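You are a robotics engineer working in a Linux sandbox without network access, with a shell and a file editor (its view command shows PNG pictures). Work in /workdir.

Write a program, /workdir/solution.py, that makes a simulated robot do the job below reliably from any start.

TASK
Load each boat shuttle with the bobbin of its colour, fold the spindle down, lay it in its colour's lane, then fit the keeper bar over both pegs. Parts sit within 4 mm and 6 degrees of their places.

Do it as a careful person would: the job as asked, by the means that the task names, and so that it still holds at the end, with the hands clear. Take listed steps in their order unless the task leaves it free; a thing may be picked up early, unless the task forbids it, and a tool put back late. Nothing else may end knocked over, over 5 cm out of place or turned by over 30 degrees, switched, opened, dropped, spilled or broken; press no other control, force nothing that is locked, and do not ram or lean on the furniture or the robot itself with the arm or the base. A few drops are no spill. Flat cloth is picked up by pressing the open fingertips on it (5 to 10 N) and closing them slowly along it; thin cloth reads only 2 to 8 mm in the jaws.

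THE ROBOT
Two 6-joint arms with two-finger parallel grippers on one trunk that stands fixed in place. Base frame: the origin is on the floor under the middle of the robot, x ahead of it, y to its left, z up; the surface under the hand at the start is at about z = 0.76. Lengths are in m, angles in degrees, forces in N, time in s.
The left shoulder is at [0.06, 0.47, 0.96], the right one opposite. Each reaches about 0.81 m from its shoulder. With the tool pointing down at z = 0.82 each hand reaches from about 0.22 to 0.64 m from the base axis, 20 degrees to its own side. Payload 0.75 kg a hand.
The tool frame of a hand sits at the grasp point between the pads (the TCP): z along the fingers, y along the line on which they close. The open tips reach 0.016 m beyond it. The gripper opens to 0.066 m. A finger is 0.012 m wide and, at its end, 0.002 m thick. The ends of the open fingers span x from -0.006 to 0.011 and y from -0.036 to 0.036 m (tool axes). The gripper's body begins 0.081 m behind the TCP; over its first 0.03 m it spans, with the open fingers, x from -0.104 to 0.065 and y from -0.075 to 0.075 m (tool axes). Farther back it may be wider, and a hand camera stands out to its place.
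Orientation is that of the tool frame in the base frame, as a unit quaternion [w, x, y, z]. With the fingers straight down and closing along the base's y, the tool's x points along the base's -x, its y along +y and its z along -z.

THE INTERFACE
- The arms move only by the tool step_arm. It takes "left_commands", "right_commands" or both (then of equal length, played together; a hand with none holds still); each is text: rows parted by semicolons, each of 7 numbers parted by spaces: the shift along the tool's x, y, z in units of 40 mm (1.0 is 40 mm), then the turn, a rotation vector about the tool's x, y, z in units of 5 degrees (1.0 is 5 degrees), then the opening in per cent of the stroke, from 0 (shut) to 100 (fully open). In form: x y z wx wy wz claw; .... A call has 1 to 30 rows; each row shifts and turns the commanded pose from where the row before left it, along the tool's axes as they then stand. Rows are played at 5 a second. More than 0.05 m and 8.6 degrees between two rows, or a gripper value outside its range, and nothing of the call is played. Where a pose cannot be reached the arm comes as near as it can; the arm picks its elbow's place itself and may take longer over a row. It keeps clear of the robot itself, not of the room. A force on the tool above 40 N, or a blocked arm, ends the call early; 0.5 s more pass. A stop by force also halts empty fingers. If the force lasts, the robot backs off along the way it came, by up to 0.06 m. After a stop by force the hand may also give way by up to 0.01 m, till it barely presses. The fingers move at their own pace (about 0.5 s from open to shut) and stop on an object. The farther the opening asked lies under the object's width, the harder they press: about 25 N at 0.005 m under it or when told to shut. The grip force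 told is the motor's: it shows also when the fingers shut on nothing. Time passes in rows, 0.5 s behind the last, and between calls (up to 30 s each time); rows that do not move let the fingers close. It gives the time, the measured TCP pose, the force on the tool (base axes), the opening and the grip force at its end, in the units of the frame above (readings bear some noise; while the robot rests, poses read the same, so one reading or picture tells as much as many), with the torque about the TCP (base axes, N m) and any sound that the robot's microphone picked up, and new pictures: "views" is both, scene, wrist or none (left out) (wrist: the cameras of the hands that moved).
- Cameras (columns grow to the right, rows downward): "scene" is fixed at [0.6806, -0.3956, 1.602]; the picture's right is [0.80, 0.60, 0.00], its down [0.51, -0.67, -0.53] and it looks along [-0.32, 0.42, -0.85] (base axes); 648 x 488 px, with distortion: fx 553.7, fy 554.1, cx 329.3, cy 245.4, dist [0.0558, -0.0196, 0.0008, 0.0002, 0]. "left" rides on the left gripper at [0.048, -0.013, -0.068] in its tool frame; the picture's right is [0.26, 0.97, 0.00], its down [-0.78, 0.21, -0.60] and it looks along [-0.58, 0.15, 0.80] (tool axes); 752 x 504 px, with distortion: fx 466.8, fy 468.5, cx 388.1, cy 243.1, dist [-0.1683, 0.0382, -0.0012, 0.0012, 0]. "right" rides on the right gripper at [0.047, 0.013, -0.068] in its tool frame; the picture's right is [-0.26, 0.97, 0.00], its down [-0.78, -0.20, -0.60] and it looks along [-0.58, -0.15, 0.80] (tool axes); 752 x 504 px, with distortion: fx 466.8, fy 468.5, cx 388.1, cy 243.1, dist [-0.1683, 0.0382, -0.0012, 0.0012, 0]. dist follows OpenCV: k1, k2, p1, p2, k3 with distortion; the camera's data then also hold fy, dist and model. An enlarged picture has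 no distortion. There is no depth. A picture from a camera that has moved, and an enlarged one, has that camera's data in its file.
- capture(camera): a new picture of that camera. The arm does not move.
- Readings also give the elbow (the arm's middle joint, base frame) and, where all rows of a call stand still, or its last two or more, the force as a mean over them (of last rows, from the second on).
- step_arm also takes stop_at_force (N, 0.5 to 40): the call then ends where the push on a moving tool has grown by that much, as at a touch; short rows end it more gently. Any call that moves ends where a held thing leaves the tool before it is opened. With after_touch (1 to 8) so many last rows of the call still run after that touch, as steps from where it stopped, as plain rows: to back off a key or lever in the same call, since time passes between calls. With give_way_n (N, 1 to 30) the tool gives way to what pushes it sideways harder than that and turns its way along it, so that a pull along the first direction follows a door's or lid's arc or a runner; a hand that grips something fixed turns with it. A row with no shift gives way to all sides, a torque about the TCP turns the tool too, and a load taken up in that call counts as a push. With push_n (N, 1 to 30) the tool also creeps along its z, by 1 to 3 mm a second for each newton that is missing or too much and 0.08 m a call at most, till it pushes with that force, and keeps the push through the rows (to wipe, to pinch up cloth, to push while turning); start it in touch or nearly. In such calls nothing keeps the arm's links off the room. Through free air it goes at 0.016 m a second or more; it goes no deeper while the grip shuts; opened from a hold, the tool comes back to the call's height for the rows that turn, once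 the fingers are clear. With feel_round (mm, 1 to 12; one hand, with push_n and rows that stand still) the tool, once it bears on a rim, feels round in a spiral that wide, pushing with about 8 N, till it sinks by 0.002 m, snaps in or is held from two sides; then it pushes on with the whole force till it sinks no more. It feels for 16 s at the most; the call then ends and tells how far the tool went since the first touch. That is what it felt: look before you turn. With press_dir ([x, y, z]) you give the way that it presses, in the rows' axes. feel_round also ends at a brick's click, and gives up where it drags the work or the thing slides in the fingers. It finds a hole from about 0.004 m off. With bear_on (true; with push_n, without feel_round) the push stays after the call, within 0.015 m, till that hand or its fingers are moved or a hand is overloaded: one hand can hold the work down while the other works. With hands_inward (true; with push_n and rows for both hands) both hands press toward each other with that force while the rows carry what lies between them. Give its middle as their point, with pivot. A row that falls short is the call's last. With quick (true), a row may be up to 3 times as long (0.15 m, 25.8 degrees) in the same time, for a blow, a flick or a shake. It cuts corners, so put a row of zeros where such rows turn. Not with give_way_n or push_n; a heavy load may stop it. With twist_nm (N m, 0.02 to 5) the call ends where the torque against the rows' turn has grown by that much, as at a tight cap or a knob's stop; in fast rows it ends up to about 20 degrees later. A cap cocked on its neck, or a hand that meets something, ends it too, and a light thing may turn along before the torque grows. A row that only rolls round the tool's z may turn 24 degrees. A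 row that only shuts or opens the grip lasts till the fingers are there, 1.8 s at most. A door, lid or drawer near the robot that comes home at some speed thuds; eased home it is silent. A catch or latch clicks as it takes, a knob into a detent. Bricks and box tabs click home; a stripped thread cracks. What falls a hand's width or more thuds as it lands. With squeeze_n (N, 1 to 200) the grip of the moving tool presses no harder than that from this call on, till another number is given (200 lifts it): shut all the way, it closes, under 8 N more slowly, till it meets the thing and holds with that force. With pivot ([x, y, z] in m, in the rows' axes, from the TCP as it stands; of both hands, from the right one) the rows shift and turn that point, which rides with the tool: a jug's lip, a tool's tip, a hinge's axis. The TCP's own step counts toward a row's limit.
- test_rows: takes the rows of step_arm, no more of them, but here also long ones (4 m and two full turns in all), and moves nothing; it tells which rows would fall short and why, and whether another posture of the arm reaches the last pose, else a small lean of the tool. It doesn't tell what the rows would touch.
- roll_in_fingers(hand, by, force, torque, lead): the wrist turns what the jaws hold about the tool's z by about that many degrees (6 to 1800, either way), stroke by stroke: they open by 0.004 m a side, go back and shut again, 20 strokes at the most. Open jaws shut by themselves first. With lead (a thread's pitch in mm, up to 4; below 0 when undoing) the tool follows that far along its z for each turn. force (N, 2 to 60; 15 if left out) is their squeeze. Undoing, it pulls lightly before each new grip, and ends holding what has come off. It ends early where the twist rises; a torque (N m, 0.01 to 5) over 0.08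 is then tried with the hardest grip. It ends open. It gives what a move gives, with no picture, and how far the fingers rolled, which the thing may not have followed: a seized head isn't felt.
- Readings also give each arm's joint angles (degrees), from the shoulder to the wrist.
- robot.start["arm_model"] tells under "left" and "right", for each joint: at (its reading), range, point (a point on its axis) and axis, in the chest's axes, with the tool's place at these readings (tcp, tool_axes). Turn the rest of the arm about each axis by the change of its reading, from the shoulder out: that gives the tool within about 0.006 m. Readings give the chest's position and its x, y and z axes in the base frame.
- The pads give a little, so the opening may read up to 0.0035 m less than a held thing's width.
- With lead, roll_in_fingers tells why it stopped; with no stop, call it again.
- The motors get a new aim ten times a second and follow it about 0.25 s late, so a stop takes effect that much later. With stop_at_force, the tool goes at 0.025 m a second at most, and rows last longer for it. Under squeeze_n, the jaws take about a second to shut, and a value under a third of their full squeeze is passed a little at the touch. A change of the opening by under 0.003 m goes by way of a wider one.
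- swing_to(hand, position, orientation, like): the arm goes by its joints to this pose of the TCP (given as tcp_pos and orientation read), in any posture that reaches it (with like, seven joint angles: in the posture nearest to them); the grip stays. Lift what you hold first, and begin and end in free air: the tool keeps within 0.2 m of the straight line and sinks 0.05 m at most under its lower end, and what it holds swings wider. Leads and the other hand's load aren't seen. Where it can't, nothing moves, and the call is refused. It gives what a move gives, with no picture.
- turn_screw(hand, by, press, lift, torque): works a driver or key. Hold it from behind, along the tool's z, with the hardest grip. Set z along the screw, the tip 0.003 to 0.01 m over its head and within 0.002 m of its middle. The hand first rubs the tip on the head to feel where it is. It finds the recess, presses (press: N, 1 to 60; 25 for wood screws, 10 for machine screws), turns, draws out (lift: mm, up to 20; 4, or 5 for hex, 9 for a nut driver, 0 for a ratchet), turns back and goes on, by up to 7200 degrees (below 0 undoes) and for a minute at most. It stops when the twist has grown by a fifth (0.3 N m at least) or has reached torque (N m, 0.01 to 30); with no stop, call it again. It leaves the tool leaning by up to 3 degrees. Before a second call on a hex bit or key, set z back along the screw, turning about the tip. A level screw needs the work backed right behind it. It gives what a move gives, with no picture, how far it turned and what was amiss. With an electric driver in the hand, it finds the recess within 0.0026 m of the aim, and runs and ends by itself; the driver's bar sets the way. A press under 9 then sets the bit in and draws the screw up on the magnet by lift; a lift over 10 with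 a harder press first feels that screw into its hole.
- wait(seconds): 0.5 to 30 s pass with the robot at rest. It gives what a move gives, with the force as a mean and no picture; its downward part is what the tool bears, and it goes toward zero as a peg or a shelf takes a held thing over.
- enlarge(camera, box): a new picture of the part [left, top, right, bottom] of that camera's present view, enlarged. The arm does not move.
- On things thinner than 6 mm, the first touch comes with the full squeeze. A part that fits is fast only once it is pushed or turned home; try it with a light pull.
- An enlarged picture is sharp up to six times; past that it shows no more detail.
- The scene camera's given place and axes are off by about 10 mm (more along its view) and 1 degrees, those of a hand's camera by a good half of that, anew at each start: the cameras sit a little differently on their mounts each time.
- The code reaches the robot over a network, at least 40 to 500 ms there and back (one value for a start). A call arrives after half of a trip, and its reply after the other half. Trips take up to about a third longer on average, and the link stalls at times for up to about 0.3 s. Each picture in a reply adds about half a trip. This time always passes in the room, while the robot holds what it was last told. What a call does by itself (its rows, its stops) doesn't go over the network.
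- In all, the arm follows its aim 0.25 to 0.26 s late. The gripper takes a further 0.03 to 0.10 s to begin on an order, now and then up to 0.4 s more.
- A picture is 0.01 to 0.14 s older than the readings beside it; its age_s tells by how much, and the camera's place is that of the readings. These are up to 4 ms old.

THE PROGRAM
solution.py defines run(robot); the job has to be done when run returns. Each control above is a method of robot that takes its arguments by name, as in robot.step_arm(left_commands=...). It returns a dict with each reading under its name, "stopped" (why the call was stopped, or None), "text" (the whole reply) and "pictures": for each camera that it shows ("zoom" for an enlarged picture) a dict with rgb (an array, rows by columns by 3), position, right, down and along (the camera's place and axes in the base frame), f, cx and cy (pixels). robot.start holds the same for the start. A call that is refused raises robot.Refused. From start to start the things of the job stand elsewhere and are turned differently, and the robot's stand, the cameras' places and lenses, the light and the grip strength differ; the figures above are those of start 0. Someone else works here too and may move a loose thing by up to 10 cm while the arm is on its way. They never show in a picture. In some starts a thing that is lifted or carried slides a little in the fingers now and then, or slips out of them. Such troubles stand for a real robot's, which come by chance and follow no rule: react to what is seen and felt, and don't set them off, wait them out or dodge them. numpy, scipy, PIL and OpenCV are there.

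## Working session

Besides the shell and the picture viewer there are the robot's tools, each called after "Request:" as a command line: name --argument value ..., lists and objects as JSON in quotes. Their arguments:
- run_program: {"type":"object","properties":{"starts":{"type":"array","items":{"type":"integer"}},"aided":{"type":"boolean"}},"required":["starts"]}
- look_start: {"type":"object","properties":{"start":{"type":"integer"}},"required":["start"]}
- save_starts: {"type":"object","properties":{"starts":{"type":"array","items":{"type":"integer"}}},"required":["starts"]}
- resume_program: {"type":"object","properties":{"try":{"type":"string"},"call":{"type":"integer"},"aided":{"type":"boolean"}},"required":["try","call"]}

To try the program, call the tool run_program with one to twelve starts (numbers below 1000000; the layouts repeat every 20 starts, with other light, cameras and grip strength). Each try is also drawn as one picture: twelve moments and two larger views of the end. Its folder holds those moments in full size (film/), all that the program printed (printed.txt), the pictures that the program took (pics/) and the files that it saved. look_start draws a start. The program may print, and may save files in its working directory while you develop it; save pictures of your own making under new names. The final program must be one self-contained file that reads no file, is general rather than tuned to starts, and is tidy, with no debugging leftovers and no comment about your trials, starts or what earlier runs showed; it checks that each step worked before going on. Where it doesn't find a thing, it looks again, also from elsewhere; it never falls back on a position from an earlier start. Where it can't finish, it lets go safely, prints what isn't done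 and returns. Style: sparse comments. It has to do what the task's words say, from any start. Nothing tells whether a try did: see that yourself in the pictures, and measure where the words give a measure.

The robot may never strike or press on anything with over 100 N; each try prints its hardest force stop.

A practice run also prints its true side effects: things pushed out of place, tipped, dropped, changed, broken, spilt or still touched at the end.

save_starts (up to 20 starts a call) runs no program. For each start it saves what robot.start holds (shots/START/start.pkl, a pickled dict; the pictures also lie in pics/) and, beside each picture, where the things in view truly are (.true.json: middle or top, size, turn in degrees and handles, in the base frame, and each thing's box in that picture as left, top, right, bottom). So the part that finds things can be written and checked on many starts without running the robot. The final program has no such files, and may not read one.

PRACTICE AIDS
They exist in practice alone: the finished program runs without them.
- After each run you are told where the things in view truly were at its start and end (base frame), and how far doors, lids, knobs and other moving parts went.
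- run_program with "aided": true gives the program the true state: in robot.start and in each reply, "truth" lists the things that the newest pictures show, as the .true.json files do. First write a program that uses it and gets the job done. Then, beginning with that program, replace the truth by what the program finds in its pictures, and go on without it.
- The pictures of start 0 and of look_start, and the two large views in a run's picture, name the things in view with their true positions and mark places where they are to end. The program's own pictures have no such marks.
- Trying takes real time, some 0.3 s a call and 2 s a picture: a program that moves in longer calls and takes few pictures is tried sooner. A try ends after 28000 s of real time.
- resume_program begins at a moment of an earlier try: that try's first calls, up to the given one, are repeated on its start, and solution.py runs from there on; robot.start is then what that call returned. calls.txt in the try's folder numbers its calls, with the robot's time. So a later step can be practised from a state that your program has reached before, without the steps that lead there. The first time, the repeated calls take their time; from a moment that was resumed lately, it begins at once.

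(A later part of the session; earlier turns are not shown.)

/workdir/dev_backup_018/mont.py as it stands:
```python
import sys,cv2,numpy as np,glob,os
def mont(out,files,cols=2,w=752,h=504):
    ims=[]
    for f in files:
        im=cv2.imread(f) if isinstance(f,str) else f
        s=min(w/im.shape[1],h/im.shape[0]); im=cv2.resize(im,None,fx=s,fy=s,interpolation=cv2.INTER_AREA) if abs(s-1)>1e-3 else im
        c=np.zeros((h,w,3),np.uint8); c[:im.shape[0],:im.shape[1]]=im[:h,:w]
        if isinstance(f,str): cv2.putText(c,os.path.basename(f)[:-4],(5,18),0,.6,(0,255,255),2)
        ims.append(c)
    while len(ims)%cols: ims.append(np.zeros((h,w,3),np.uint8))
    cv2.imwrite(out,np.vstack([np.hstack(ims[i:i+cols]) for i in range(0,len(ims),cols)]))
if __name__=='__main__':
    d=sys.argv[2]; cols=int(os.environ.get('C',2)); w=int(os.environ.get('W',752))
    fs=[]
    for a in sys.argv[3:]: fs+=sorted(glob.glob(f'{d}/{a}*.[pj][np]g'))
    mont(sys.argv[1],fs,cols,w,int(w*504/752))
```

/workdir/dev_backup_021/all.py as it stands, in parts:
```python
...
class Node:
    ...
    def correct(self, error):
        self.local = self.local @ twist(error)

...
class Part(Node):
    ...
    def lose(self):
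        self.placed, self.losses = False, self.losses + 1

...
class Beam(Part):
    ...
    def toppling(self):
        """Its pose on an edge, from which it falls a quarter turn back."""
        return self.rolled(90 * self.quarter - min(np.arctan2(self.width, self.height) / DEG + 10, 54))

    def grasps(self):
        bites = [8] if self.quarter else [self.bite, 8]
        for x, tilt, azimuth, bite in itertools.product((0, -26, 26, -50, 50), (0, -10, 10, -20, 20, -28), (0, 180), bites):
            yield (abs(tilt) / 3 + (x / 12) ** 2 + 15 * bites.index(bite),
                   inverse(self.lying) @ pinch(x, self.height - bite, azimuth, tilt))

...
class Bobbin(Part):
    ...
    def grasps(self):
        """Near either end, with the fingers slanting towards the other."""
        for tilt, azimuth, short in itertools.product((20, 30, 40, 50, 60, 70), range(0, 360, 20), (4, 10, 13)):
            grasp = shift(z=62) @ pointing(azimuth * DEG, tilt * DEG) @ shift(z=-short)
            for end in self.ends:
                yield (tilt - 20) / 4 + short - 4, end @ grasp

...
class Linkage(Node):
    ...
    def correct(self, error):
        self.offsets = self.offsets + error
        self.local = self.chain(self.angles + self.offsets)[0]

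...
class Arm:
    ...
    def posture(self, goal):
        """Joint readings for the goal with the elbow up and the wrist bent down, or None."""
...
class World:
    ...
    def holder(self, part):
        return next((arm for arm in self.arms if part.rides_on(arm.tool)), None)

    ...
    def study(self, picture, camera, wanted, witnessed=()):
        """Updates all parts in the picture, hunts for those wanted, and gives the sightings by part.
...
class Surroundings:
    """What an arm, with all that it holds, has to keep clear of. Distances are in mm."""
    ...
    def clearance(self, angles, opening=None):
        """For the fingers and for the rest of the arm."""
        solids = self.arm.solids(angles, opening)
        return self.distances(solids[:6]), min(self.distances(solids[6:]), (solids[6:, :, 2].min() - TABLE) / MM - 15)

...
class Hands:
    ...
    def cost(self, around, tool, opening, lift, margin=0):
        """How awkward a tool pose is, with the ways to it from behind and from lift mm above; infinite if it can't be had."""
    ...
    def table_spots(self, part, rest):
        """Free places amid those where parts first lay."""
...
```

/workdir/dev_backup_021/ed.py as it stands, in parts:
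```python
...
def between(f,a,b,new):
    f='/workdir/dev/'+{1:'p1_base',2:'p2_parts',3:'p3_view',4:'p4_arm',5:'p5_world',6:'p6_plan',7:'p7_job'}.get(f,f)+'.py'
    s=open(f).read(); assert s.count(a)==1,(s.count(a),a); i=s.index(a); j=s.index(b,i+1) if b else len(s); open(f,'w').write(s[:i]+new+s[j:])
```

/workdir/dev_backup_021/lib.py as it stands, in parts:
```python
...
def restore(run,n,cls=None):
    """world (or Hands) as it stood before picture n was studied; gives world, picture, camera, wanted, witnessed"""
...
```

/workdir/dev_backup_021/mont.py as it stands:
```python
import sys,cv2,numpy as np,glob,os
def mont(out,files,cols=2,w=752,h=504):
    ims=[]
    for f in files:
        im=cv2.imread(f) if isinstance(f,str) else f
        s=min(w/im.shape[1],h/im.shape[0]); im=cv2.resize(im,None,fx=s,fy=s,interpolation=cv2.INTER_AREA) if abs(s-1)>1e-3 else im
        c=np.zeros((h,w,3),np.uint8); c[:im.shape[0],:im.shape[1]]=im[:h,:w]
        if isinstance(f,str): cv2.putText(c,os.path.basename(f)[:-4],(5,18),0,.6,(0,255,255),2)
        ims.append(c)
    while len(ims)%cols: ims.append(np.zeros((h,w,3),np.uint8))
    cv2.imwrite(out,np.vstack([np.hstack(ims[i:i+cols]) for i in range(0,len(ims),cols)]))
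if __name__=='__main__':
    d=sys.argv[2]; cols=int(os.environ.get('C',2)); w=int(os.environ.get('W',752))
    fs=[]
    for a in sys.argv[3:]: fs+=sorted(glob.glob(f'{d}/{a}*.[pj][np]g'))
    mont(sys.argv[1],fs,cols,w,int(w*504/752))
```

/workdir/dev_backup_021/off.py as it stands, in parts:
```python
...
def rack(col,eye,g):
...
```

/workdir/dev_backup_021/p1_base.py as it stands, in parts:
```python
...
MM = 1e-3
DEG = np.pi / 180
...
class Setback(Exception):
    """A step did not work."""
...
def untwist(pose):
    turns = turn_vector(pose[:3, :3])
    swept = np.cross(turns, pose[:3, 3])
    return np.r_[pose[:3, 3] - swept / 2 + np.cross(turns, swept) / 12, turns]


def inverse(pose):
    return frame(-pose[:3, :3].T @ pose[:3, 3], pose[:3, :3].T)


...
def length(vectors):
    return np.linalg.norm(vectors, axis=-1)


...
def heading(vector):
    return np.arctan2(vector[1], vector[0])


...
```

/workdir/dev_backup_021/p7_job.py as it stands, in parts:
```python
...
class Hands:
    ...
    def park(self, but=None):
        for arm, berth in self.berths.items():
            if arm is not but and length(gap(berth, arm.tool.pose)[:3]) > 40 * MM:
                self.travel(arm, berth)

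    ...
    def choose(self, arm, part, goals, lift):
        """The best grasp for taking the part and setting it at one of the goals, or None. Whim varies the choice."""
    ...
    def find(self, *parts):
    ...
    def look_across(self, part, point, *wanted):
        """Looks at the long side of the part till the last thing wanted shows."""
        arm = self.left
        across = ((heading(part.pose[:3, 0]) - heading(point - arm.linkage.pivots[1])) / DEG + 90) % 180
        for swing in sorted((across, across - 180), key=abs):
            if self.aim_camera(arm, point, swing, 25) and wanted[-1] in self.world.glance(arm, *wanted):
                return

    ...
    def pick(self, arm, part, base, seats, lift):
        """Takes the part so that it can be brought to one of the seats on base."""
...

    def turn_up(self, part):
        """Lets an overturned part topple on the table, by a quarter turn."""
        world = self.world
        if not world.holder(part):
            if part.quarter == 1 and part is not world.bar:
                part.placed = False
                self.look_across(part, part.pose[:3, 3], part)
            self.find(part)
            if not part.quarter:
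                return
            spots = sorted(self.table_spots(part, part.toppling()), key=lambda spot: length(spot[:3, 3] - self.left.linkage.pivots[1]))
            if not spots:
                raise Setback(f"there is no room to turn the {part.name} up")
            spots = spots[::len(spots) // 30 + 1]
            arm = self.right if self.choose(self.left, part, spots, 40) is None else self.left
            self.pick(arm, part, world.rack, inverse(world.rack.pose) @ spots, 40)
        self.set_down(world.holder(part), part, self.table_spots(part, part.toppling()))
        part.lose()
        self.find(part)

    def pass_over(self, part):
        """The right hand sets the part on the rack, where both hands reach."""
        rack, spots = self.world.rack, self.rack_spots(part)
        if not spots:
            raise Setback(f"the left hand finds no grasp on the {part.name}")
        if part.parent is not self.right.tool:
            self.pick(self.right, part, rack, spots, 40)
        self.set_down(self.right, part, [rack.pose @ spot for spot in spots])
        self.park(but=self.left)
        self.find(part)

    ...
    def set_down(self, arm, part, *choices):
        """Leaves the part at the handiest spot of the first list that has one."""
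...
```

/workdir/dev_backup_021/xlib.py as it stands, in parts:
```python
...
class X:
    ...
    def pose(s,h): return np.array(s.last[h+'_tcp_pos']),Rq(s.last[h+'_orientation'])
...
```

```bash
cd /workdir && cat dev/p8_steps.py dev/dbg.py dev/stress.py
```

```text
# ---------------------------------------------------------------- the job

Step = namedtuple("Step", "action part words")


class Job(Hands):
    def load(self, bobbin):
        world, arm = self.world, self.left
        spindle, shuttle = world.spindles[bobbin.colour], world.shuttles[bobbin.colour]
        self.find_upright(shuttle)
        if spindle.missed:
            world.inspect(shuttle, spindle)
            self.look_across(shuttle, carry(shuttle.pose, np.array([-35, 0, 55]) * MM), shuttle, spindle)
            note("gauged", spindle.angle)
        seat = self.take(bobbin, shuttle, [spindle.local @ seat for seat in spindle.seats()], 95)

        def at(depth):
            return shuttle.pose @ seat @ shift(z=spindle.tip - spindle.collar - depth) @ inverse(bobbin.local)

        self.approach(arm, lambda: at(-20), shuttle, bobbin)
        arm.go(at(-5))
        self.watch(arm, shuttle, bobbin)
        mouth = [bobbin.local[:3, 3]]
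        arm.settle(at(-3), 1, mouth)
        arm.creep(at(7), mouth, free=False)
        for depth in (7, 25, 55, 84):
            if depth > 7:
                arm.go(at(depth), pace=8, free=False)
            note("depth", depth, arm.miss(at(depth), mouth), arm.reply["left_contact_force"])
            if arm.miss(at(depth), mouth)[0, 2] > 5.5:
                raise Setback(f"the {bobbin.name} does not slide on")
        world.inspect(shuttle, bobbin)
        if length(arm.miss(at(84), mouth))[0] > 6 or shuttle.missed:
            raise Setback(f"the {bobbin.name} missed its spindle")
        self.release(arm, bobbin, spindle)
        world.thread(bobbin, spindle, shift(z=spindle.collar))
        spindle.loosen(spindle.free_play / 4)
        self.find(shuttle, bobbin)
        note("seat", bobbin.local[:3, 3] / MM, spindle.angle)

    def fold(self, spindle):
        """Pushes the spindle down. If it is down or nearly so, also strokes the bobbin towards the hinge."""
        world, arm = self.world, self.left
        bobbin, shuttle = world.bobbins[spindle.colour], world.shuttles[spindle.colour]
        self.find_upright(shuttle)
        self.find(shuttle, bobbin)
        self.park(but=arm)
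        around, start = Surroundings(world, arm, [shuttle]), spindle.angle

        def touch(angle, hold, off=0):
            """Tool pose with the leading corner of the fingertips on the bobbin's back."""
            corner = (shuttle.hinge @ spin(Y * angle * DEG) @ shift(-9.5 - off, 0, 78))[:3, 3]
            return shuttle.pose @ frame(corner) @ hold

        holds = [(abs(tilt) / 4, spin(-Y * tilt * DEG) @ shift(-6, 0, 16) @ half @ pointing(0))
                 for tilt in (0, 15, -15, 30, -30) for half in HALF_TURNS]
        cost, hold = min(((penalty + self.cost(around, touch(start, hold, 14), 7, 35) + self.cost(around, touch(90, hold), 7, 35), hold)
                          for penalty, hold in holds), key=lambda option: option[0])
        if np.isinf(cost):
            raise Setback(f"the {spindle.name} is out of reach")
        arm.open_to(7)
        self.approach(arm, lambda: raised(touch(start, hold, 14), 35), shuttle, bobbin)
        arm.go(touch(start, hold, 12))
        arm.settle(touch(start, hold, 12), 2, tries=2)
        ends = [end for end in (30, 65, 93) if end > start] if start < 75 else [max(184 - start, 93)]
        for begin, end in zip([start, *ends], ends):
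            arm.go(*[touch(angle, hold) for angle in np.linspace(begin, end, 5)], pace=8, free=False)
            spindle.set_angle(min(end, 90), 15)
            if end < 90:
                world.inspect(shuttle, bobbin)
            note("fold", end, spindle.angle, arm.miss(touch(end, hold), [0 * X]), arm.reply["left_contact_force"])
        if start >= 75:
            note("stroke from", _at := arm.tool.pose[:3, 3])
            arm.go(frame(-(20 * shuttle.pose[:3, 0] + 2.5 * Z) * MM) @ arm.tool.pose, pace=6, free=False)
            bobbin.loosen(bobbin.play)
            note("stroked", (arm.tool.pose[:3, 3] - _at) / MM, arm.reply["left_contact_force"])
        arm.go(raised(arm.tool.pose, 60))
        self.find(shuttle, bobbin)
        note("folded", spindle.angle, bobbin.local[:3, 3] / MM)

    def lay(self, shuttle):
        world, arm, rack = self.world, self.left, self.world.rack
        others = [carry(p.pose, p.solids) for p in world.loose if p.found and p is not rack and not p.rides_on(shuttle)]
        if room(carry(rack.pose @ rack.seats(shuttle)[0], shuttle.skin), np.concatenate([NOTHING, *others])) < 0:
            raise Setback(f"something lies in the {shuttle.colour} lane")
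        seat = self.take(shuttle, rack, rack.seats(shuttle), 50)

        def at(aside, height, lean=1):
            """With lean, one corner of the hull hangs lowest; aside is the shift towards that corner."""
            return (rack.pose @ seat @ shift(aside, aside, height) @ spin(lean * DEG * np.array([-9, 1.6, 0]))
                    @ inverse(shuttle.local))

        self.approach(arm, lambda: at(0, 45, 0), rack, shuttle)
        arm.go(at(-2.5, 16))
        self.watch(arm, rack, shuttle)
        ends = carry(shuttle.local, np.array([(-70, 0, 0), (70, 0, 0)]) * MM)
        arm.settle(at(-2.5, 13), 1.3, ends, tries=3)
        for stage in ((-2.5, 7), (2, 7), (2, 3, 0.3), (0.5, -0.5, 0)):
            if len(stage) == 2:
                arm.creep(at(*stage), ends, free=False)
            else:
                arm.go(at(*stage), pace=5, free=False)
            note("stage", stage, untwist(inverse(rack.pose @ seat) @ shuttle.pose) / np.repeat([MM, DEG], 3), arm.reply["left_contact_force"])
        world.inspect(rack, shuttle)
        note("held", untwist(inverse(rack.pose @ seat) @ shuttle.pose) / np.repeat([MM, DEG], 3))
        self.release(arm, shuttle, rack)
        world.glance(arm, rack, shuttle)
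        bobbin = world.bobbins[shuttle.colour]
        self.find(rack, shuttle, bobbin)
        note("laid", untwist(inverse(seat) @ shuttle.local) / np.repeat([MM, DEG], 3), bobbin.off_collar)
        for _ in range(2):
            if bobbin.rides_on(shuttle) and bobbin.off_collar > 2.5:
                self.fold(bobbin.parent)

    def fit_bar(self, bar):
        world, arm, rack = self.world, self.left, self.world.rack
        seat = self.take(bar, rack, rack.seats(bar), 50)

        def at(height):
            return rack.pose @ shift(z=height) @ seat @ inverse(bar.local)

        self.approach(arm, lambda: at(38), rack, bar)
        arm.go(at(26))
        self.watch(arm, rack, bar)
        holes = carry(bar.local, np.outer(rack.pegs, X) * MM)
        arm.settle(at(24), 0.9, holes)
        arm.creep(at(14), holes, free=False)
        for height in (14, 0.5):
            if height < 14:
                arm.go(at(height), pace=5, free=False)
            note("height", height, arm.miss(at(height), holes).ravel(), arm.reply["left_contact_force"])
            if arm.miss(at(height), holes)[:, 2].mean() > 5:
                raise Setback("the bar does not slide over the pegs")
        self.release(arm, bar, rack)
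        world.thread(bar, rack, seat)
        world.glance(arm, rack, bar)
        self.find(rack, bar)
        note("bar", untwist(inverse(seat) @ bar.local) / np.repeat([MM, DEG], 3))

    def approach(self, arm, tool, *parts):
        """Travels to the pose that tool() gives, again if the parts turn out to lie elsewhere."""
        for _ in range(3):
            planned = tool()
            self.travel(arm, planned)
            self.watch(arm, *parts)
            if length(gap(tool(), planned)[:3]) < 12 * MM and length(gap(tool(), planned)[3:]) < 10 * DEG:
                return
        raise Setback(f"the {parts[0].name} does not stay put")

    # ------------------------------------------------------------ what is done

    def undone(self):
        """The next step for each colour, and for the bar."""
        world, steps = self.world, []
        for colour in COLOURS:
            bobbin, spindle, shuttle = world.bobbins[colour], world.spindles[colour], world.shuttles[colour]
            if shuttle.quarter:
                steps.append(Step(self.turn_up, shuttle, f"turn the {shuttle.name} upright"))
            elif bobbin.parent is not spindle:
                steps.append(Step(self.load, bobbin, f"load the {shuttle.name}"))
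            elif spindle.angle < 86.5:
                steps.append(Step(self.fold, spindle, f"fold the {spindle.name} down"))
            elif not world.is_seated(shuttle):
                steps.append(Step(self.lay, shuttle, f"lay the {shuttle.name} in its lane"))
        if world.bar.quarter:
            steps.append(Step(self.turn_up, world.bar, "turn the keeper bar upright"))
        elif not world.is_seated(world.bar):
            steps.append(Step(self.fit_bar, world.bar, "fit the keeper bar"))
        return steps

    def next_step(self, tries):
        """What is in a hand comes first and the bar last; a step that keeps failing waits for the others.
        Things are taken in an order in which none is carried over the others."""
        def rank(step):
            towards = self.world.rack.pose[:3, 3] if step.action == self.lay else self.left.linkage.pivots[1]
            return (not self.world.holder(step.part), tries[step] // 2,
                    (self.turn_up, self.fold, self.load, self.lay, self.fit_bar).index(step.action),
                    length(step.part.pose[:3, 3] - towards))

        steps = self.undone()
        if not steps or steps[-1].part is not self.world.bar:
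            return None
        return min([step for step in steps[:-1] or steps if tries[step] < TRIES], key=rank, default=None)

    def perform(self, step):
        for arm in self.world.arms:
            if self.world.load_of(arm) not in (None, step.part):
                self.put_away(arm)
        step.action(step.part)

    def attempt(self, action, *arguments):
        try:
            action(*arguments)
            return True
        except (Setback, self.robot.Refused) as trouble:
            print(f"Setback: {trouble}")
            return False

    def survey(self):
        """With the hands out of the way, looks at all parts."""
        world = self.world
        self.park()
        seen = world.scan(*world.loose)
        for group in (world.shuttles.values(), [world.bar, *world.bobbins.values()]):
            parts = [part for part in (world.rack, *group) if part.found]
            seen |= world.inspect(*parts) if parts else {}
        self.find(*[part for part in world.loose if part not in seen])

    def work(self):
        world, tries = self.world, Counter()
        self.attempt(self.survey)
        for arm in (self.right, self.left):
            self.attempt(self.calibrate, arm)
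        while step := self.next_step(tries):
            self.whim = 8 * max(tries[step] - 1, 0)
            tries[step] += 1
            if not self.attempt(self.perform, step):
                any(self.attempt(self.recover) for _ in range(2))
            if not self.next_step(tries):
                for arm in world.arms:
                    any(not world.load_of(arm) or self.attempt(self.put_away, arm) for _ in range(3))
                self.attempt(self.survey)
        words = [step.words for step in self.undone()]
        print("Not done: " + "; ".join(words) if words else "All three shuttles are loaded and laid, and the bar is fitted.")


def run(robot):
    Job(robot).work()


# ================= development wrapper
import pickle, time, traceback, os
np.set_printoptions(precision=2, suppress=True, linewidth=220)
_log = open('log.txt', 'w'); _S = dict(n=0, clock=0, pic=0, truth={}, t0=time.process_time()); _rec = []
def note(*a): print('%3d %5.0f' % (_S['n'], _S['clock']), *a, file=_log, flush=True)
def _overlay(world, view):
    im = np.ascontiguousarray((view.rgb ** .8 * 255).astype('u1')[:, :, ::-1]); ci = inverse(view.camera.pose)
    for p in world.parts:
        if not p.found: continue
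        so = carry(ci, np.concatenate([carry(o.pose, o.solids) for o in world.parts if o.found and o is not p] + [world.arm_solids(view.camera)]))
        pose = ci @ p.pose; o = view.outline(p, pose, so)
        if len(o[0]) == 0: continue
        reach = max(2, 1.1 * view.focal[0] * MM / max(length(pose[:3, 3]), .08))
        px, ac, th = view.trace(pose, o, reach); uv = view.project(carry(pose, o[0])); hit = th & (np.abs(((px - uv) * ac).sum(1)) < .35 * reach)
        for (u, v), h in zip(uv, hit): cv2.circle(im, (int(round(u)), int(round(v))), 1, (0, 255, 0) if h else (0, 0, 255), -1)
    return im
class _Robot:
    def __init__(s, r): s.r = r; s.start = r.start; s.Refused = r.Refused; _rec.append(('start', {}, r.start))
    def __getattr__(s, name):
        def call(**kw):
            out = getattr(s.r, name)(**kw); _S['n'] += 1; _S['clock'] = out.get('clock', _S['clock'])
            _rec.append((name, kw, {k: v for k, v in out.items() if k != 'pictures'}))
            if out.get('stopped'): note('STOPPED', out['stopped'])
            for line in out.get('text', '').splitlines():
                if any(w in line.lower() for w in ('sound', 'thud', 'click', 'short', 'heard')): note('TEXT', line[:200])
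            return out
        return call
_snaps = {}
def _snap(w, wanted=(), witnessed=()):
    nodes = w.belief.nodes; keys = ('local', 'offsets', 'angles', 'placed', 'missed', 'losses', 'quarter', 'play')
    _snaps[_S['n']] = dict(cov=w.belief.covariance.copy(), nodes=[({k: v for k, v in vars(n).items() if k in keys}, n.parent and nodes.index(n.parent)) for n in nodes],
        openings=[a.opening for a in w.arms], fixtures=list(w.fixtures), bench=list(w.bench), upset=w.upset, tans=[list(v) for v in w.tans.values()], wanted=[nodes.index(p) for p in wanted],
        witnessed={nodes.index(p): dict(vars(witnessed[p])) for p in witnessed})
_study = World.study
def study(self, picture, camera, wanted=(), *a, **k):
    _S['seen'] = []; _sightings.clear(); _snap(self, wanted, *a)
    before = {p.name: p.pose for p in self.parts if p.found}
    r = _study(self, picture, camera, wanted, *a, **k); _S['pic'] += 1
    cam = 'scene' if camera is self.scene_camera else 'left' if camera is self.arms[0].camera else 'right'
    note('  pic', cam, ' '.join(_S['seen']), *[('MISS:' if p.missed else 'hid:') + ''.join(w[:2] for w in p.name.split()) for p in wanted if p not in r])
    os.makedirs('ov', exist_ok=True)
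    cv2.imwrite('ov/%03d_%s.jpg' % (_S['n'], cam), _overlay(self, View(picture, camera, self.arm_solids(camera))), [1, 88])
    return r
World.study = study
_accept = World.accept
def accept(self, camera, part, sighting, wanted, witness, seen):
    _S['obs'] = None; new = _S.get('loose') == 'NEW'; _S['loose'] = 'NEW' if new else ''; r = _accept(self, camera, part, sighting, wanted, witness, seen)
    if r and (wanted or _S['loose']): _S['seen'].append(_S['obs'] + ('W' if witness and '!' in _S['loose'] else ''))
    elif not r: _S['seen'].append('rej:%s[%d/%d%s]' % (''.join(w[:2] for w in part.name.split()), sighting.hits, round(sighting.hits / max(sighting.share, 1e-9)), _S['loose']))
    _S['loose'] = ''
    return r
World.accept = accept
_observe = Belief.observe
def observe(self, node, origin, seen, weight):
    e = self.relation(node, origin)[0]; chi = _surprise(self, node, origin, seen, weight); d = untwist(inverse(e) @ seen); b = _sightings.get(id(seen)) or Sighting(seen)
    _S['obs'] = '%s[%d/%d x%.0f%s %.1fmm %.1fd]' % (''.join(w[:2] for w in node.name.split()), b.hits, round(b.hits / max(b.share, 1e-9)), chi, _S['loose'], length(d[:3]) / MM, length(d[3:]) / DEG)
    _observe(self, node, origin, seen, weight)
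Belief.observe = observe
_surprise = Belief.surprise
def surprise(self, *a):
    c = _surprise(self, *a)
    if c >= 30: _S['loose'] += '!%d' % c
    return c
Belief.surprise = surprise
_discover = World.discover
def discover(self, *a): _S['loose'] = 'NEW'; _discover(self, *a); a[0].quarter and note('OVERTURNED', a[0].name, a[0].quarter)
World.discover = discover
_sightings = {}; _sinit = Sighting.__init__
def sinit(self, *a, **k): _sinit(self, *a, **k); _sightings[id(self.pose)] = self
Sighting.__init__ = sinit
def _wrap(cls, name):
    f = getattr(cls, name)
    def g(self, *a, **k):
        note(name, *[getattr(x, 'name', getattr(x, 'side', x)) for x in a if isinstance(x, (str, Part, Arm))])
        try: return f(self, *a, **k)
        except Setback as e:
            if not hasattr(e, 'told'): e.told = 1; note('SETBACK', name, e)
            raise
    setattr(cls, name, g)
for _n in 'load fold lay fit_bar survey'.split(): _wrap(Job, _n)
for _n in 'pick pass_over set_down recover turn_up'.split(): _wrap(Hands, _n)
_best_seat = Hands.best_seat
def best_seat(self, arm, part, base, seats, lift):
    around = Surroundings(self.world, arm); costs = [self.cost(around, base.pose @ seat @ inverse(part.local), part.width + 5, lift) for seat in seats]
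    if np.isinf(min(costs)):
        note('INFEASIBLE', carry(inverse(part.local), (0, 0, .016)) / MM, base.pose[:3, 3])
        for seat in seats[:4]:
            T = base.pose @ seat @ inverse(part.local); q = arm.posture(T)
            note('   ', T[:3, 3], T[:3, 0], q if q is None else (q / DEG, around.clearance(q, part.width + 5), arm.linkage.solve(raised(T, lift), q) is None))
    return _best_seat(self, arm, part, base, seats, lift)
Hands.best_seat = best_seat
_attempt = Job.attempt
def attempt(self, action, *a):
    def act(*a):
        try: action(*a)
        except self.robot.Refused as e: note('REFUSED', e); raise
    if _S['n'] > 900: raise KeyError('too many calls')
    return _attempt(self, act, *a)
Job.attempt = attempt
_settle = Arm.settle
def settle(self, goal, tolerance, points=((0, 0, 0),), *a, **k):
    n = _S['n']; _settle(self, goal, tolerance, points, *a, **k); note('  settle', _S['n'] - n, self.miss(goal, points).ravel())
Arm.settle = settle
_grip = Arm.grip
def grip(self, *a, **k):
    _grip(self, *a, **k); note('  grip', a, '->', round(self.opening, 1), self.reply[self.side + '_finger_force'], 'tilt %.0f' % np.degrees(np.arccos(-self.tool.pose[2, 2])), 'q', np.round(self.angles / DEG))
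Arm.grip = grip
_run = run
def run(robot):
    try: _run(_Robot(robot))
    except Exception:
        note(traceback.format_exc()); print(traceback.format_exc()[-300:])
    note('END cpu %.0f pics %d' % (time.process_time() - _S['t0'], _S['pic']))
    pickle.dump(_rec, open('rec.pkl', 'wb')); pickle.dump(_snaps, open('snaps.pkl', 'wb'))

# ================= dev only: lets go of one carried thing on its way
_play = Arm.play; _travel = Hands.travel; _D = dict(armed=False, done=False, count=0)
def travel(self, arm, tool):
    part = self.world.load_of(arm)
    if 'rng' not in _D:
        r = _D['rng'] = np.random.default_rng(int(abs(self.robot.start['pictures']['scene']['position'][0]) * 1e7))
        _D['kind'] = r.choice(KINDS); _D['nth'] = r.integers(0, 2 if _D['kind'] == 'Bar' else 3); _D['share'] = r.uniform(.15, .95)
    if part is not None and type(part).__name__ == _D['kind'] and not _D['done']:
        _D['armed'] = _D['count'] == _D['nth']; _D['count'] += 1
    _travel(self, arm, tool)
Hands.travel = travel
def play(self, aims, views='none'):
    if _D['armed'] and len(aims) > 3:
        _D['armed'] = False; _D['done'] = True; k = max(1, int(len(aims) * _D['share'])); _play(self, aims[:k]); note('LET GO', _D['kind'], self.tool.pose[:3, 3])
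        self.claw = 100; _play(self, aims[k - 1:k] * 2); self.claw = 0; aims = aims[k - 1:k] * 2 + aims[k:]
    _play(self, aims, views)
Arm.play = play
KINDS = ['Shuttle', 'Shuttle', 'Bar']
```

```bash
cd /workdir && grep -n -E "LET GO|SETBACK|OVERTURNED|turn_up|recover|END" runs/022_start98/log.txt | head -40; ls runs/022_start98 runs/022_start98/ov | tail -50; cat dev/lib.py | head -80; cat dev/t16.py
```

```text
149:174   275 LET GO Shuttle [0.44 0.25 0.89]
152:178   283 SETBACK lay the teal shuttle slipped out of the fingers
153:178   283 recover
158:184   290 OVERTURNED teal shuttle 2
160:184   290 SETBACK lay the teal shuttle lies overturned
161:184   290 recover
163:185   290 turn_up teal shuttle
166:186   290 SETBACK pick the right hand finds no grasp on the teal shuttle
167:186   290 recover
169:187   290 turn_up teal shuttle
172:188   290 SETBACK pick the right hand finds no grasp on the teal shuttle
173:188   290 recover
176:189   290 SETBACK lay something lies in the purple lane
177:189   290 recover
180:190   290 SETBACK lay something lies in the purple lane
181:190   290 recover
208:217   349 turn_up teal shuttle
211:219   356 SETBACK pick the right hand finds no grasp on the teal shuttle
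212:219   356 recover
214:220   356 turn_up teal shuttle
217:221   356 SETBACK pick the right hand finds no grasp on the teal shuttle
218:221   356 recover
221:222   356 SETBACK lay something lies in the purple lane
222:222   356 recover
225:223   356 SETBACK lay something lies in the purple lane
226:223   356 recover
228:224   356 turn_up teal shuttle
231:225   356 SETBACK pick the right hand finds no grasp on the teal shuttle
232:225   356 recover
234:226   356 turn_up teal shuttle
237:227   356 SETBACK pick the right hand finds no grasp on the teal shuttle
238:227   356 recover
241:228   356 SETBACK lay something lies in the purple lane
242:228   356 recover
245:229   356 SETBACK lay something lies in the purple lane
246:229   356 recover
276:270   431 SETBACK survey cannot find the teal bobbin
277:270   431 END cpu 135 pics 157
195_scene.jpg
196_left.jpg
198_left.jpg
201_left.jpg
203_scene.jpg
204_left.jpg
206_scene.jpg
207_left.jpg
213_scene.jpg
216_left.jpg
217_scene.jpg
218_scene.jpg
220_scene.jpg
221_scene.jpg
222_scene.jpg
223_scene.jpg
224_scene.jpg
225_scene.jpg
226_scene.jpg
227_scene.jpg
228_scene.jpg
229_scene.jpg
230_scene.jpg
231_scene.jpg
232_scene.jpg
233_scene.jpg
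234_scene.jpg
235_scene.jpg
236_scene.jpg
238_left.jpg
240_scene.jpg
241_scene.jpg
242_scene.jpg
243_scene.jpg
244_scene.jpg
245_scene.jpg
246_scene.jpg
247_scene.jpg
248_scene.jpg
249_scene.jpg
251_left.jpg
253_left.jpg
255_left.jpg
257_left.jpg
259_left.jpg
261_left.jpg
264_right.jpg
266_right.jpg
268_right.jpg
270_right.jpg
import sys,glob,pickle,json,time,os
sys.path.insert(0,'/workdir/dev')
os.environ.setdefault('OMP_NUM_THREADS','1'); os.environ.setdefault('OPENBLAS_NUM_THREADS','1')
exec(compile(''.join(open(f).read() for f in sorted(glob.glob('/workdir/dev/p[0-9]_*.py'))),'/workdir/dev/all.py','exec'))
open('/workdir/dev/all.py','w').write(''.join(open(f).read() for f in sorted(glob.glob('/workdir/dev/p[0-9]_*.py'))))
np.set_printoptions(precision=2,suppress=True,linewidth=220)
from mont import mont
class Fake:
    def __init__(s,start): s.start=start
def true_poses(things):
    out={}
    for t in things:
        n=t['name']; w=n.split()
        k=w[0]+' shuttle' if 'boat' in n else 'rack' if 'rack' in n else 'bar' if 'keeper' in n else w[0]+' bobbin' if 'bobbin' in n else None
        if k: out[k]=frame([*t['centre'][:2],t['foot_top_z'][0]],turn(Z*t['yaw']*DEG))
    return out
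def overlay(world,view,parts=None,arms=True):
    im=np.ascontiguousarray((view.rgb**.8*255).astype('u1')[:,:,::-1]); ci=inverse(view.camera.pose)
    if arms:
        for s in carry(ci,world.arm_solids(view.camera)):
            for a,b in itertools.combinations(range(8),2):
                if bin(a^b).count('1')==1:
                    P=np.linspace(s[a],s[b],12); ok=P[:,2]>.01
                    if ok.sum()>1: cv2.polylines(im,[view.project(P[ok]).round().astype('i4')],False,(255,200,0),1)
    for p in parts or world.parts:
        if not p.found: continue
        so=carry(ci,np.concatenate([carry(o.pose,o.solids) for o in world.parts if o.found and o is not p]+[world.arm_solids(view.camera)]))
        pose=ci@p.pose; o=view.outline(p,pose,so)
        if len(o[0])==0: continue
        sc=view.focal[0]*MM/max(length(pose[:3,3]),.08); reach=max(2,1.1*sc)
        px,ac,th=view.trace(pose,o,reach); uv=view.project(carry(pose,o[0])); hit=th&(np.abs(((px-uv)*ac).sum(1))<.35*reach)
        for (u,v),h in zip(uv,hit): cv2.circle(im,(int(round(u)),int(round(v))),1,(0,255,0) if h else (0,0,255),-1)
    return im
def restore(run,n,cls=None):
    """world (or Hands) as it stood before picture n was studied; gives world, picture, camera, wanted, witnessed"""
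    from replay import Replay,pictures
    R=Replay(run); h=cls(R) if cls else None; w=h.world if h else World(R); s=pickle.load(open(f'/workdir/runs/{run}/snaps.pkl','rb'))[n]; nodes=w.belief.nodes
    w.belief.covariance=s['cov'].copy()
    for node,(d,p) in zip(nodes,s['nodes']): vars(node).update(d); node.parent=None if p is None else nodes[p]
    for a,o in zip(w.arms,s['openings']): a.opening=o
    w.fixtures,w.bench,w.upset=s['fixtures'],s['bench'],s['upset']; w.tans=dict(zip(w.tans,s['tans']))
    (k,pic),=pictures(run,n).items(); cam={'left':w.arms[0].camera,'right':w.arms[1].camera}.get(k,w.scene_camera); wit={}
    for i,d in s['witnessed'].items(): wit[nodes[i]]=Sighting(d['pose']); vars(wit[nodes[i]]).update(d)
    return h or w,pic,cam,[nodes[i] for i in s['wanted']],wit
# why no grasp: t16.py RUN n part
from lib import *
run,n,what=sys.argv[1:4]; h,pic,cam,wanted,wit=restore(run,int(n),Job); w=h.world; w.study(pic,cam,wanted,wit); p=[q for q in w.parts if q.name==what][0]
print(p.pose[:3,3],p.pose[:3,2]); sp=w.spindles[p.colour]; print('spindle',sp.angle,sp.pose[:3,3])
for arm in w.arms: arm.linkage.angles=arm.posture(h.berths[arm]); arm.linkage.correct(np.zeros(6))
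for arm in w.arms:
    around=Surroundings(w,arm,[p]); why=Counter(); ok=[]
    for pen,g in p.grasps():
        T=p.pose@g
        if T[2,2]>-.3: continue
        q=arm.posture(T)
        if q is None: why['ik']+=1; continue
        f,b=around.clearance(q,p.opening)
        if f<.5: why['fingers']+=1
        elif b<4: why['body']+=1
        elif np.isinf(h.cost(around,T,p.opening,50)): why['ways']+=1
        else: ok.append(g)
    print(arm.side,dict(why),len(ok))
    for g in ok[:8]:
        print('  tilt %.0f'%np.degrees(np.arccos(-(p.pose@g)[2,2])),'spindle',min(h.cost(around,sp.pose@s@g,28,95) if g[2,2]<0 else h.cost(around,sp.pose@s@p.ends[1]@g,28,95) for s in sp.seats()),min(h.cost(around,sp.pose@s@g,28,95) for s in sp.seats()),'rack',min([h.cost(around,w.rack.pose@s@g,28,40) for s in h.rack_spots(p)],default=None))
```

```bash
cd /workdir && C=2 W=700 python3 dev/mont.py v/a.png runs/022_start98/ov 184 186 226 251; sed -n 149,166p runs/022_start98/log.txt | cut -c1-220
cat > dev/t23.py <<'E'
from lib import *
run,n,what=sys.argv[1:4]; h,pic,cam,wanted,wit=restore(run,int(n),Job); w=h.world; w.study(pic,cam,wanted,wit); p=[q for q in w.parts if q.name==what][0]
print(p.pose[:3,3],p.pose[:3,:3], p.quarter); print(untwist(inverse(w.rack.pose)@p.pose@inverse(p.lying))/np.repeat([MM,DEG],3), (inverse(w.rack.pose)@p.pose@inverse(p.lying))[:3,3]/MM)
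spots = sorted(h.table_spots(p, p.toppling()), key=lambda spot: length(spot[:3, 3] - h.left.linkage.pivots[1])); print(len(spots)); spots = spots[::len(spots) // 30 + 1]
for arm in w.arms: arm.linkage.angles=arm.posture(h.berths[arm]); arm.linkage.correct(np.zeros(6))
for arm in w.arms:
    around=Surroundings(w,arm,[p]); why=Counter(); ok=[]
    for pen,g in p.grasps():
        T=p.pose@g
        if T[2,2]>-.3: continue
        q=arm.posture(T)
        if q is None: why['ik']+=1; continue
        f,b=around.clearance(q,p.opening)
        if f<.5: why['fingers']+=1; print(round(f,1),end=' ')
        elif b<4: why['body']+=1
        elif np.isinf(h.cost(around,T,p.opening,50)): why['ways']+=1
        else: ok.append(g)
    print(arm.side,dict(why),len(ok))
    for g in ok[:8]: print(min(h.cost(around,s@g,p.width+8,40) for s in spots))
E
cd dev && python3 t23.py 022_start98 186 'teal shuttle'
```

```text
174   275 LET GO Shuttle [0.44 0.25 0.89]
177   280   pic scene ra[179/236 x1 0.5mm 0.0d] hid:tesh
178   283   pic left  hid:ra hid:tesh
178   283 SETBACK lay the teal shuttle slipped out of the fingers
178   283 recover
181   290   pic scene ra[302/397 x6 0.9mm 0.1d] yesh[126/126 x7 1.1mm 0.1d] push[126/126 x6 1.0mm 0.1d] yebo[35/37 x2 0.3mm 0.3d] pubo[38/42 x2 0.5mm 0.1d] ba[121/126 x1 0.4mm 0.1d] hid:tesh hid:tebo
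181   290 lay teal shuttle
182   290   pic scene ra[315/397 x1 0.4mm 0.1d]
183   290   pic scene  hid:tesh
184   290 OVERTURNED teal shuttle 2
184   290   pic scene tesh[66/71 x0NEW 2.0mm 2.6d]
184   290 SETBACK lay the teal shuttle lies overturned
184   290 recover
185   290   pic scene ra[290/321 x7 0.9mm 0.1d] yesh[126/126 x6 1.0mm 0.1d] tesh[70/74 x2 1.4mm 0.1d] push[126/126 x5 0.9mm 0.1d] yebo[36/37 x1 0.2mm 0.3d] pubo[38/42 x1 0.4mm 0.1d] ba[121/126 x1 0.3mm 0.1d] hid:tebo
185   290 turn_up teal shuttle
186   290   pic scene tesh[58/69 x2 1.1mm 0.2d]
186   290 pick right teal shuttle rack
186   290 SETBACK pick the right hand finds no grasp on the teal shuttle
[0.41 0.22 0.8 ] [[-0.99  0.12  0.04]
 [ 0.12  0.99 -0.02]
 [-0.04 -0.02 -1.  ]] 2
[-55.66 -29.77  16.15   2.64   1.3  -90.16] [-54.15  15.75  16.85]
3
left {} 60
inf
inf
inf
inf
inf
inf
inf
inf
right {'ik': 60} 0
```

View /workdir/v/a.png

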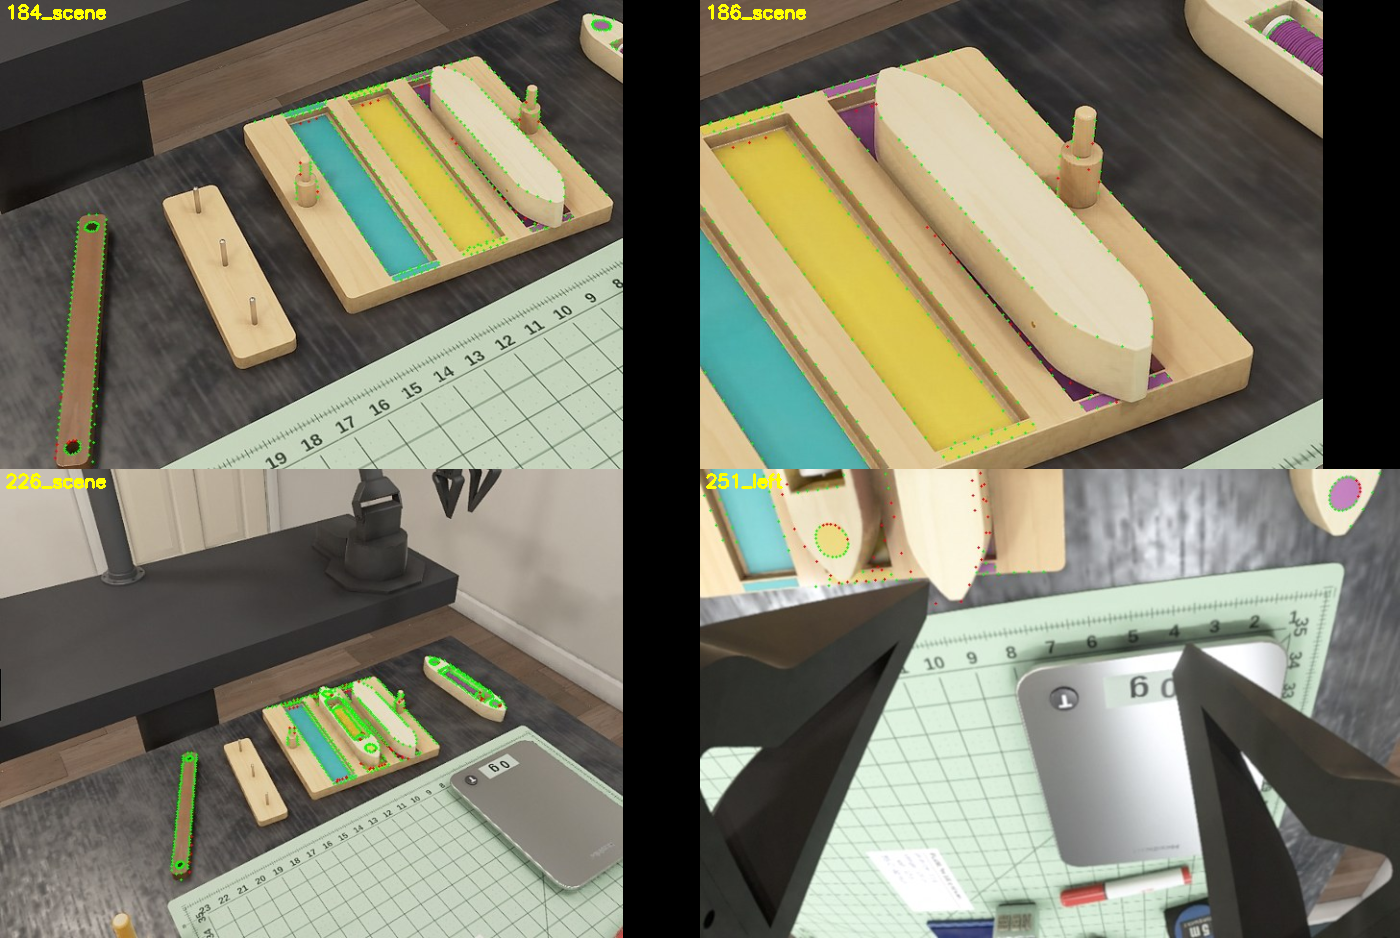

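```bash
cd /workdir/dev && cat >> t23.py <<'E'
print('bench', ConvexHull(np.concatenate(w.bench)).min_bound, ConvexHull(np.concatenate(w.bench)).max_bound)
for q in w.loose: print(q.name, q.pose[:3,3], heading(q.pose[:3,0])/DEG)
for s in spots[:40]: print(s[:3,3], round(heading(s[:3,0])/DEG))
E
python3 t23.py 022_start98 219 'teal shuttle'
```

```text
Traceback (most recent call last):
  File "/workdir/dev/t23.py", line 2, in <module>
    run,n,what=sys.argv[1:4]; h,pic,cam,wanted,wit=restore(run,int(n),Job); w=h.world; w.study(pic,cam,wanted,wit); p=[q for q in w.parts if q.name==what][0]
                                                   ~~~~~~~^^^^^^^^^^^^^^^^
  File "/workdir/dev/lib.py", line 37, in restore
    R=Replay(run); h=cls(R) if cls else None; w=h.world if h else World(R); s=pickle.load(open(f'/workdir/runs/{run}/snaps.pkl','rb'))[n]; nodes=w.belief.nodes
                                                                              ~~~~~~~~~~~~~~~~~~~~~~~~~~~~~~~~~~~~~~~~~~~~~~~~~~~~~~~~^^^
KeyError: 219
```

```bash
cd /workdir/dev && python3 t23.py 022_start98 218 'teal shuttle'
```

```text
[0.41 0.22 0.8 ] [[-0.99  0.12  0.04]
 [ 0.12  0.99 -0.02]
 [-0.04 -0.02 -1.  ]] 2
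[-55.6  -30.    16.     2.67   1.21 -90.13] [-54.28  15.56  16.66]
2
0.5 left {'fingers': 1} 59
inf
inf
inf
inf
inf
inf
inf
inf
right {'ik': 60} 0
bench [ 0.27 -0.16] [0.53 0.51]
rack [0.39 0.17 0.76] -96.5841296717371
yellow shuttle [0.39 0.17 0.77] -6.1026864988593585
teal shuttle [0.41 0.22 0.8 ] 173.28923683269932
purple shuttle [0.41 0.4  0.76] -177.73280222618195
yellow bobbin [0.35 0.17 0.79] -86.59006793285744
teal bobbin [0.45 0.22 0.79] 149.0195423999424
purple bobbin [0.45 0.41 0.78] -157.5329470441424
bar [ 0.41 -0.12  0.76] -25.24377374645892
[0.39 0.33 0.79] 180
[0.42 0.33 0.79] 180
```

```bash
cd /workdir/dev && cat > /tmp/e1.py <<'E'
import sys; sys.path.insert(0,'.')
from ed import *
between(7,'''    def turn_up(self, part):''','''    def pass_over(self, part):''','''    def turn_up(self, part):
        """Lets an overturned part topple on the table by a quarter turn or, for want of room, just moves it there."""
        world = self.world
        if not world.holder(part):
            if part.quarter == 1 and part is not world.bar:
                part.placed = False
                self.look_across(part, part.pose[:3, 3], part)
            self.find(part)
            if not part.quarter:
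                return
            for rest, arm in itertools.product((part.toppling(), part.lying), world.arms):
                spots = sorted(self.table_spots(part, rest), key=lambda spot: length(spot[:3, 3] - self.left.linkage.pivots[1]))
                spots = spots[::len(spots) // 30 + 1]
                self.park(but=arm)
                if spots and self.choose(arm, part, spots, 40) is not None:
                    break
            else:
                raise Setback(f"no hand can turn the {part.name} up")
            self.pick(arm, part, world.rack, inverse(world.rack.pose) @ spots, 40)
        self.set_down(world.holder(part), part, *(self.table_spots(part, rest) for rest in (part.toppling(), part.lying)))
        part.lose()
        self.find(part)

''')
E
cat ed.py; python3 /tmp/e1.py; grep -n -A26 'def turn_up' p7_job.py
```

```text
def sub(f,a,b,n=1):
    f='/workdir/dev/'+{1:'p1_base',2:'p2_parts',3:'p3_view',4:'p4_arm',5:'p5_world',6:'p6_plan',7:'p7_job'}.get(f,f)+'.py'
    s=open(f).read(); assert s.count(a)>=1,(f,a); assert n==0 or s.count(a)==1,('multiple',a); open(f,'w').write(s.replace(a,b))
def between(f,a,b,new):
    f='/workdir/dev/'+{1:'p1_base',2:'p2_parts',3:'p3_view',4:'p4_arm',5:'p5_world',6:'p6_plan',7:'p7_job'}.get(f,f)+'.py'
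    s=open(f).read(); assert s.count(a)==1,(s.count(a),a); i=s.index(a); j=s.index(b,i+1) if b else len(s); open(f,'w').write(s[:i]+new+s[j:])
238:    def turn_up(self, part):
239-        """Lets an overturned part topple on the table by a quarter turn or, for want of room, just moves it there."""
240-        world = self.world
241-        if not world.holder(part):
242-            if part.quarter == 1 and part is not world.bar:
243-                part.placed = False
244-                self.look_across(part, part.pose[:3, 3], part)
245-            self.find(part)
246-            if not part.quarter:
247-                return
248-            for rest, arm in itertools.product((part.toppling(), part.lying), world.arms):
249-                spots = sorted(self.table_spots(part, rest), key=lambda spot: length(spot[:3, 3] - self.left.linkage.pivots[1]))
250-                spots = spots[::len(spots) // 30 + 1]
251-                self.park(but=arm)
252-                if spots and self.choose(arm, part, spots, 40) is not None:
253-                    break
254-            else:
255-                raise Setback(f"no hand can turn the {part.name} up")
256-            self.pick(arm, part, world.rack, inverse(world.rack.pose) @ spots, 40)
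257-        self.set_down(world.holder(part), part, *(self.table_spots(part, rest) for rest in (part.toppling(), part.lying)))
258-        part.lose()
259-        self.find(part)
260-
261-    def pass_over(self, part):
262-        """The right hand sets the part on the rack, where both hands reach."""
263-        rack, spots = self.world.rack, self.rack_spots(part)
264-        if not spots:
```

```bash
cd /workdir && ./mk.sh dev/stress.py && cat dev/sm.sh
```

```text
2007 solution.py
#!/bin/sh
# summary of runs: sm.sh 010
for d in /workdir/runs/$1_*; do echo "== $(basename $d) $(tail -1 $d/log.txt)"; grep -E 'SETBACK|STOPPED|REFUSED|TEXT|Error' $d/log.txt | cut -c1-170 | head -${2:-12}; done
```

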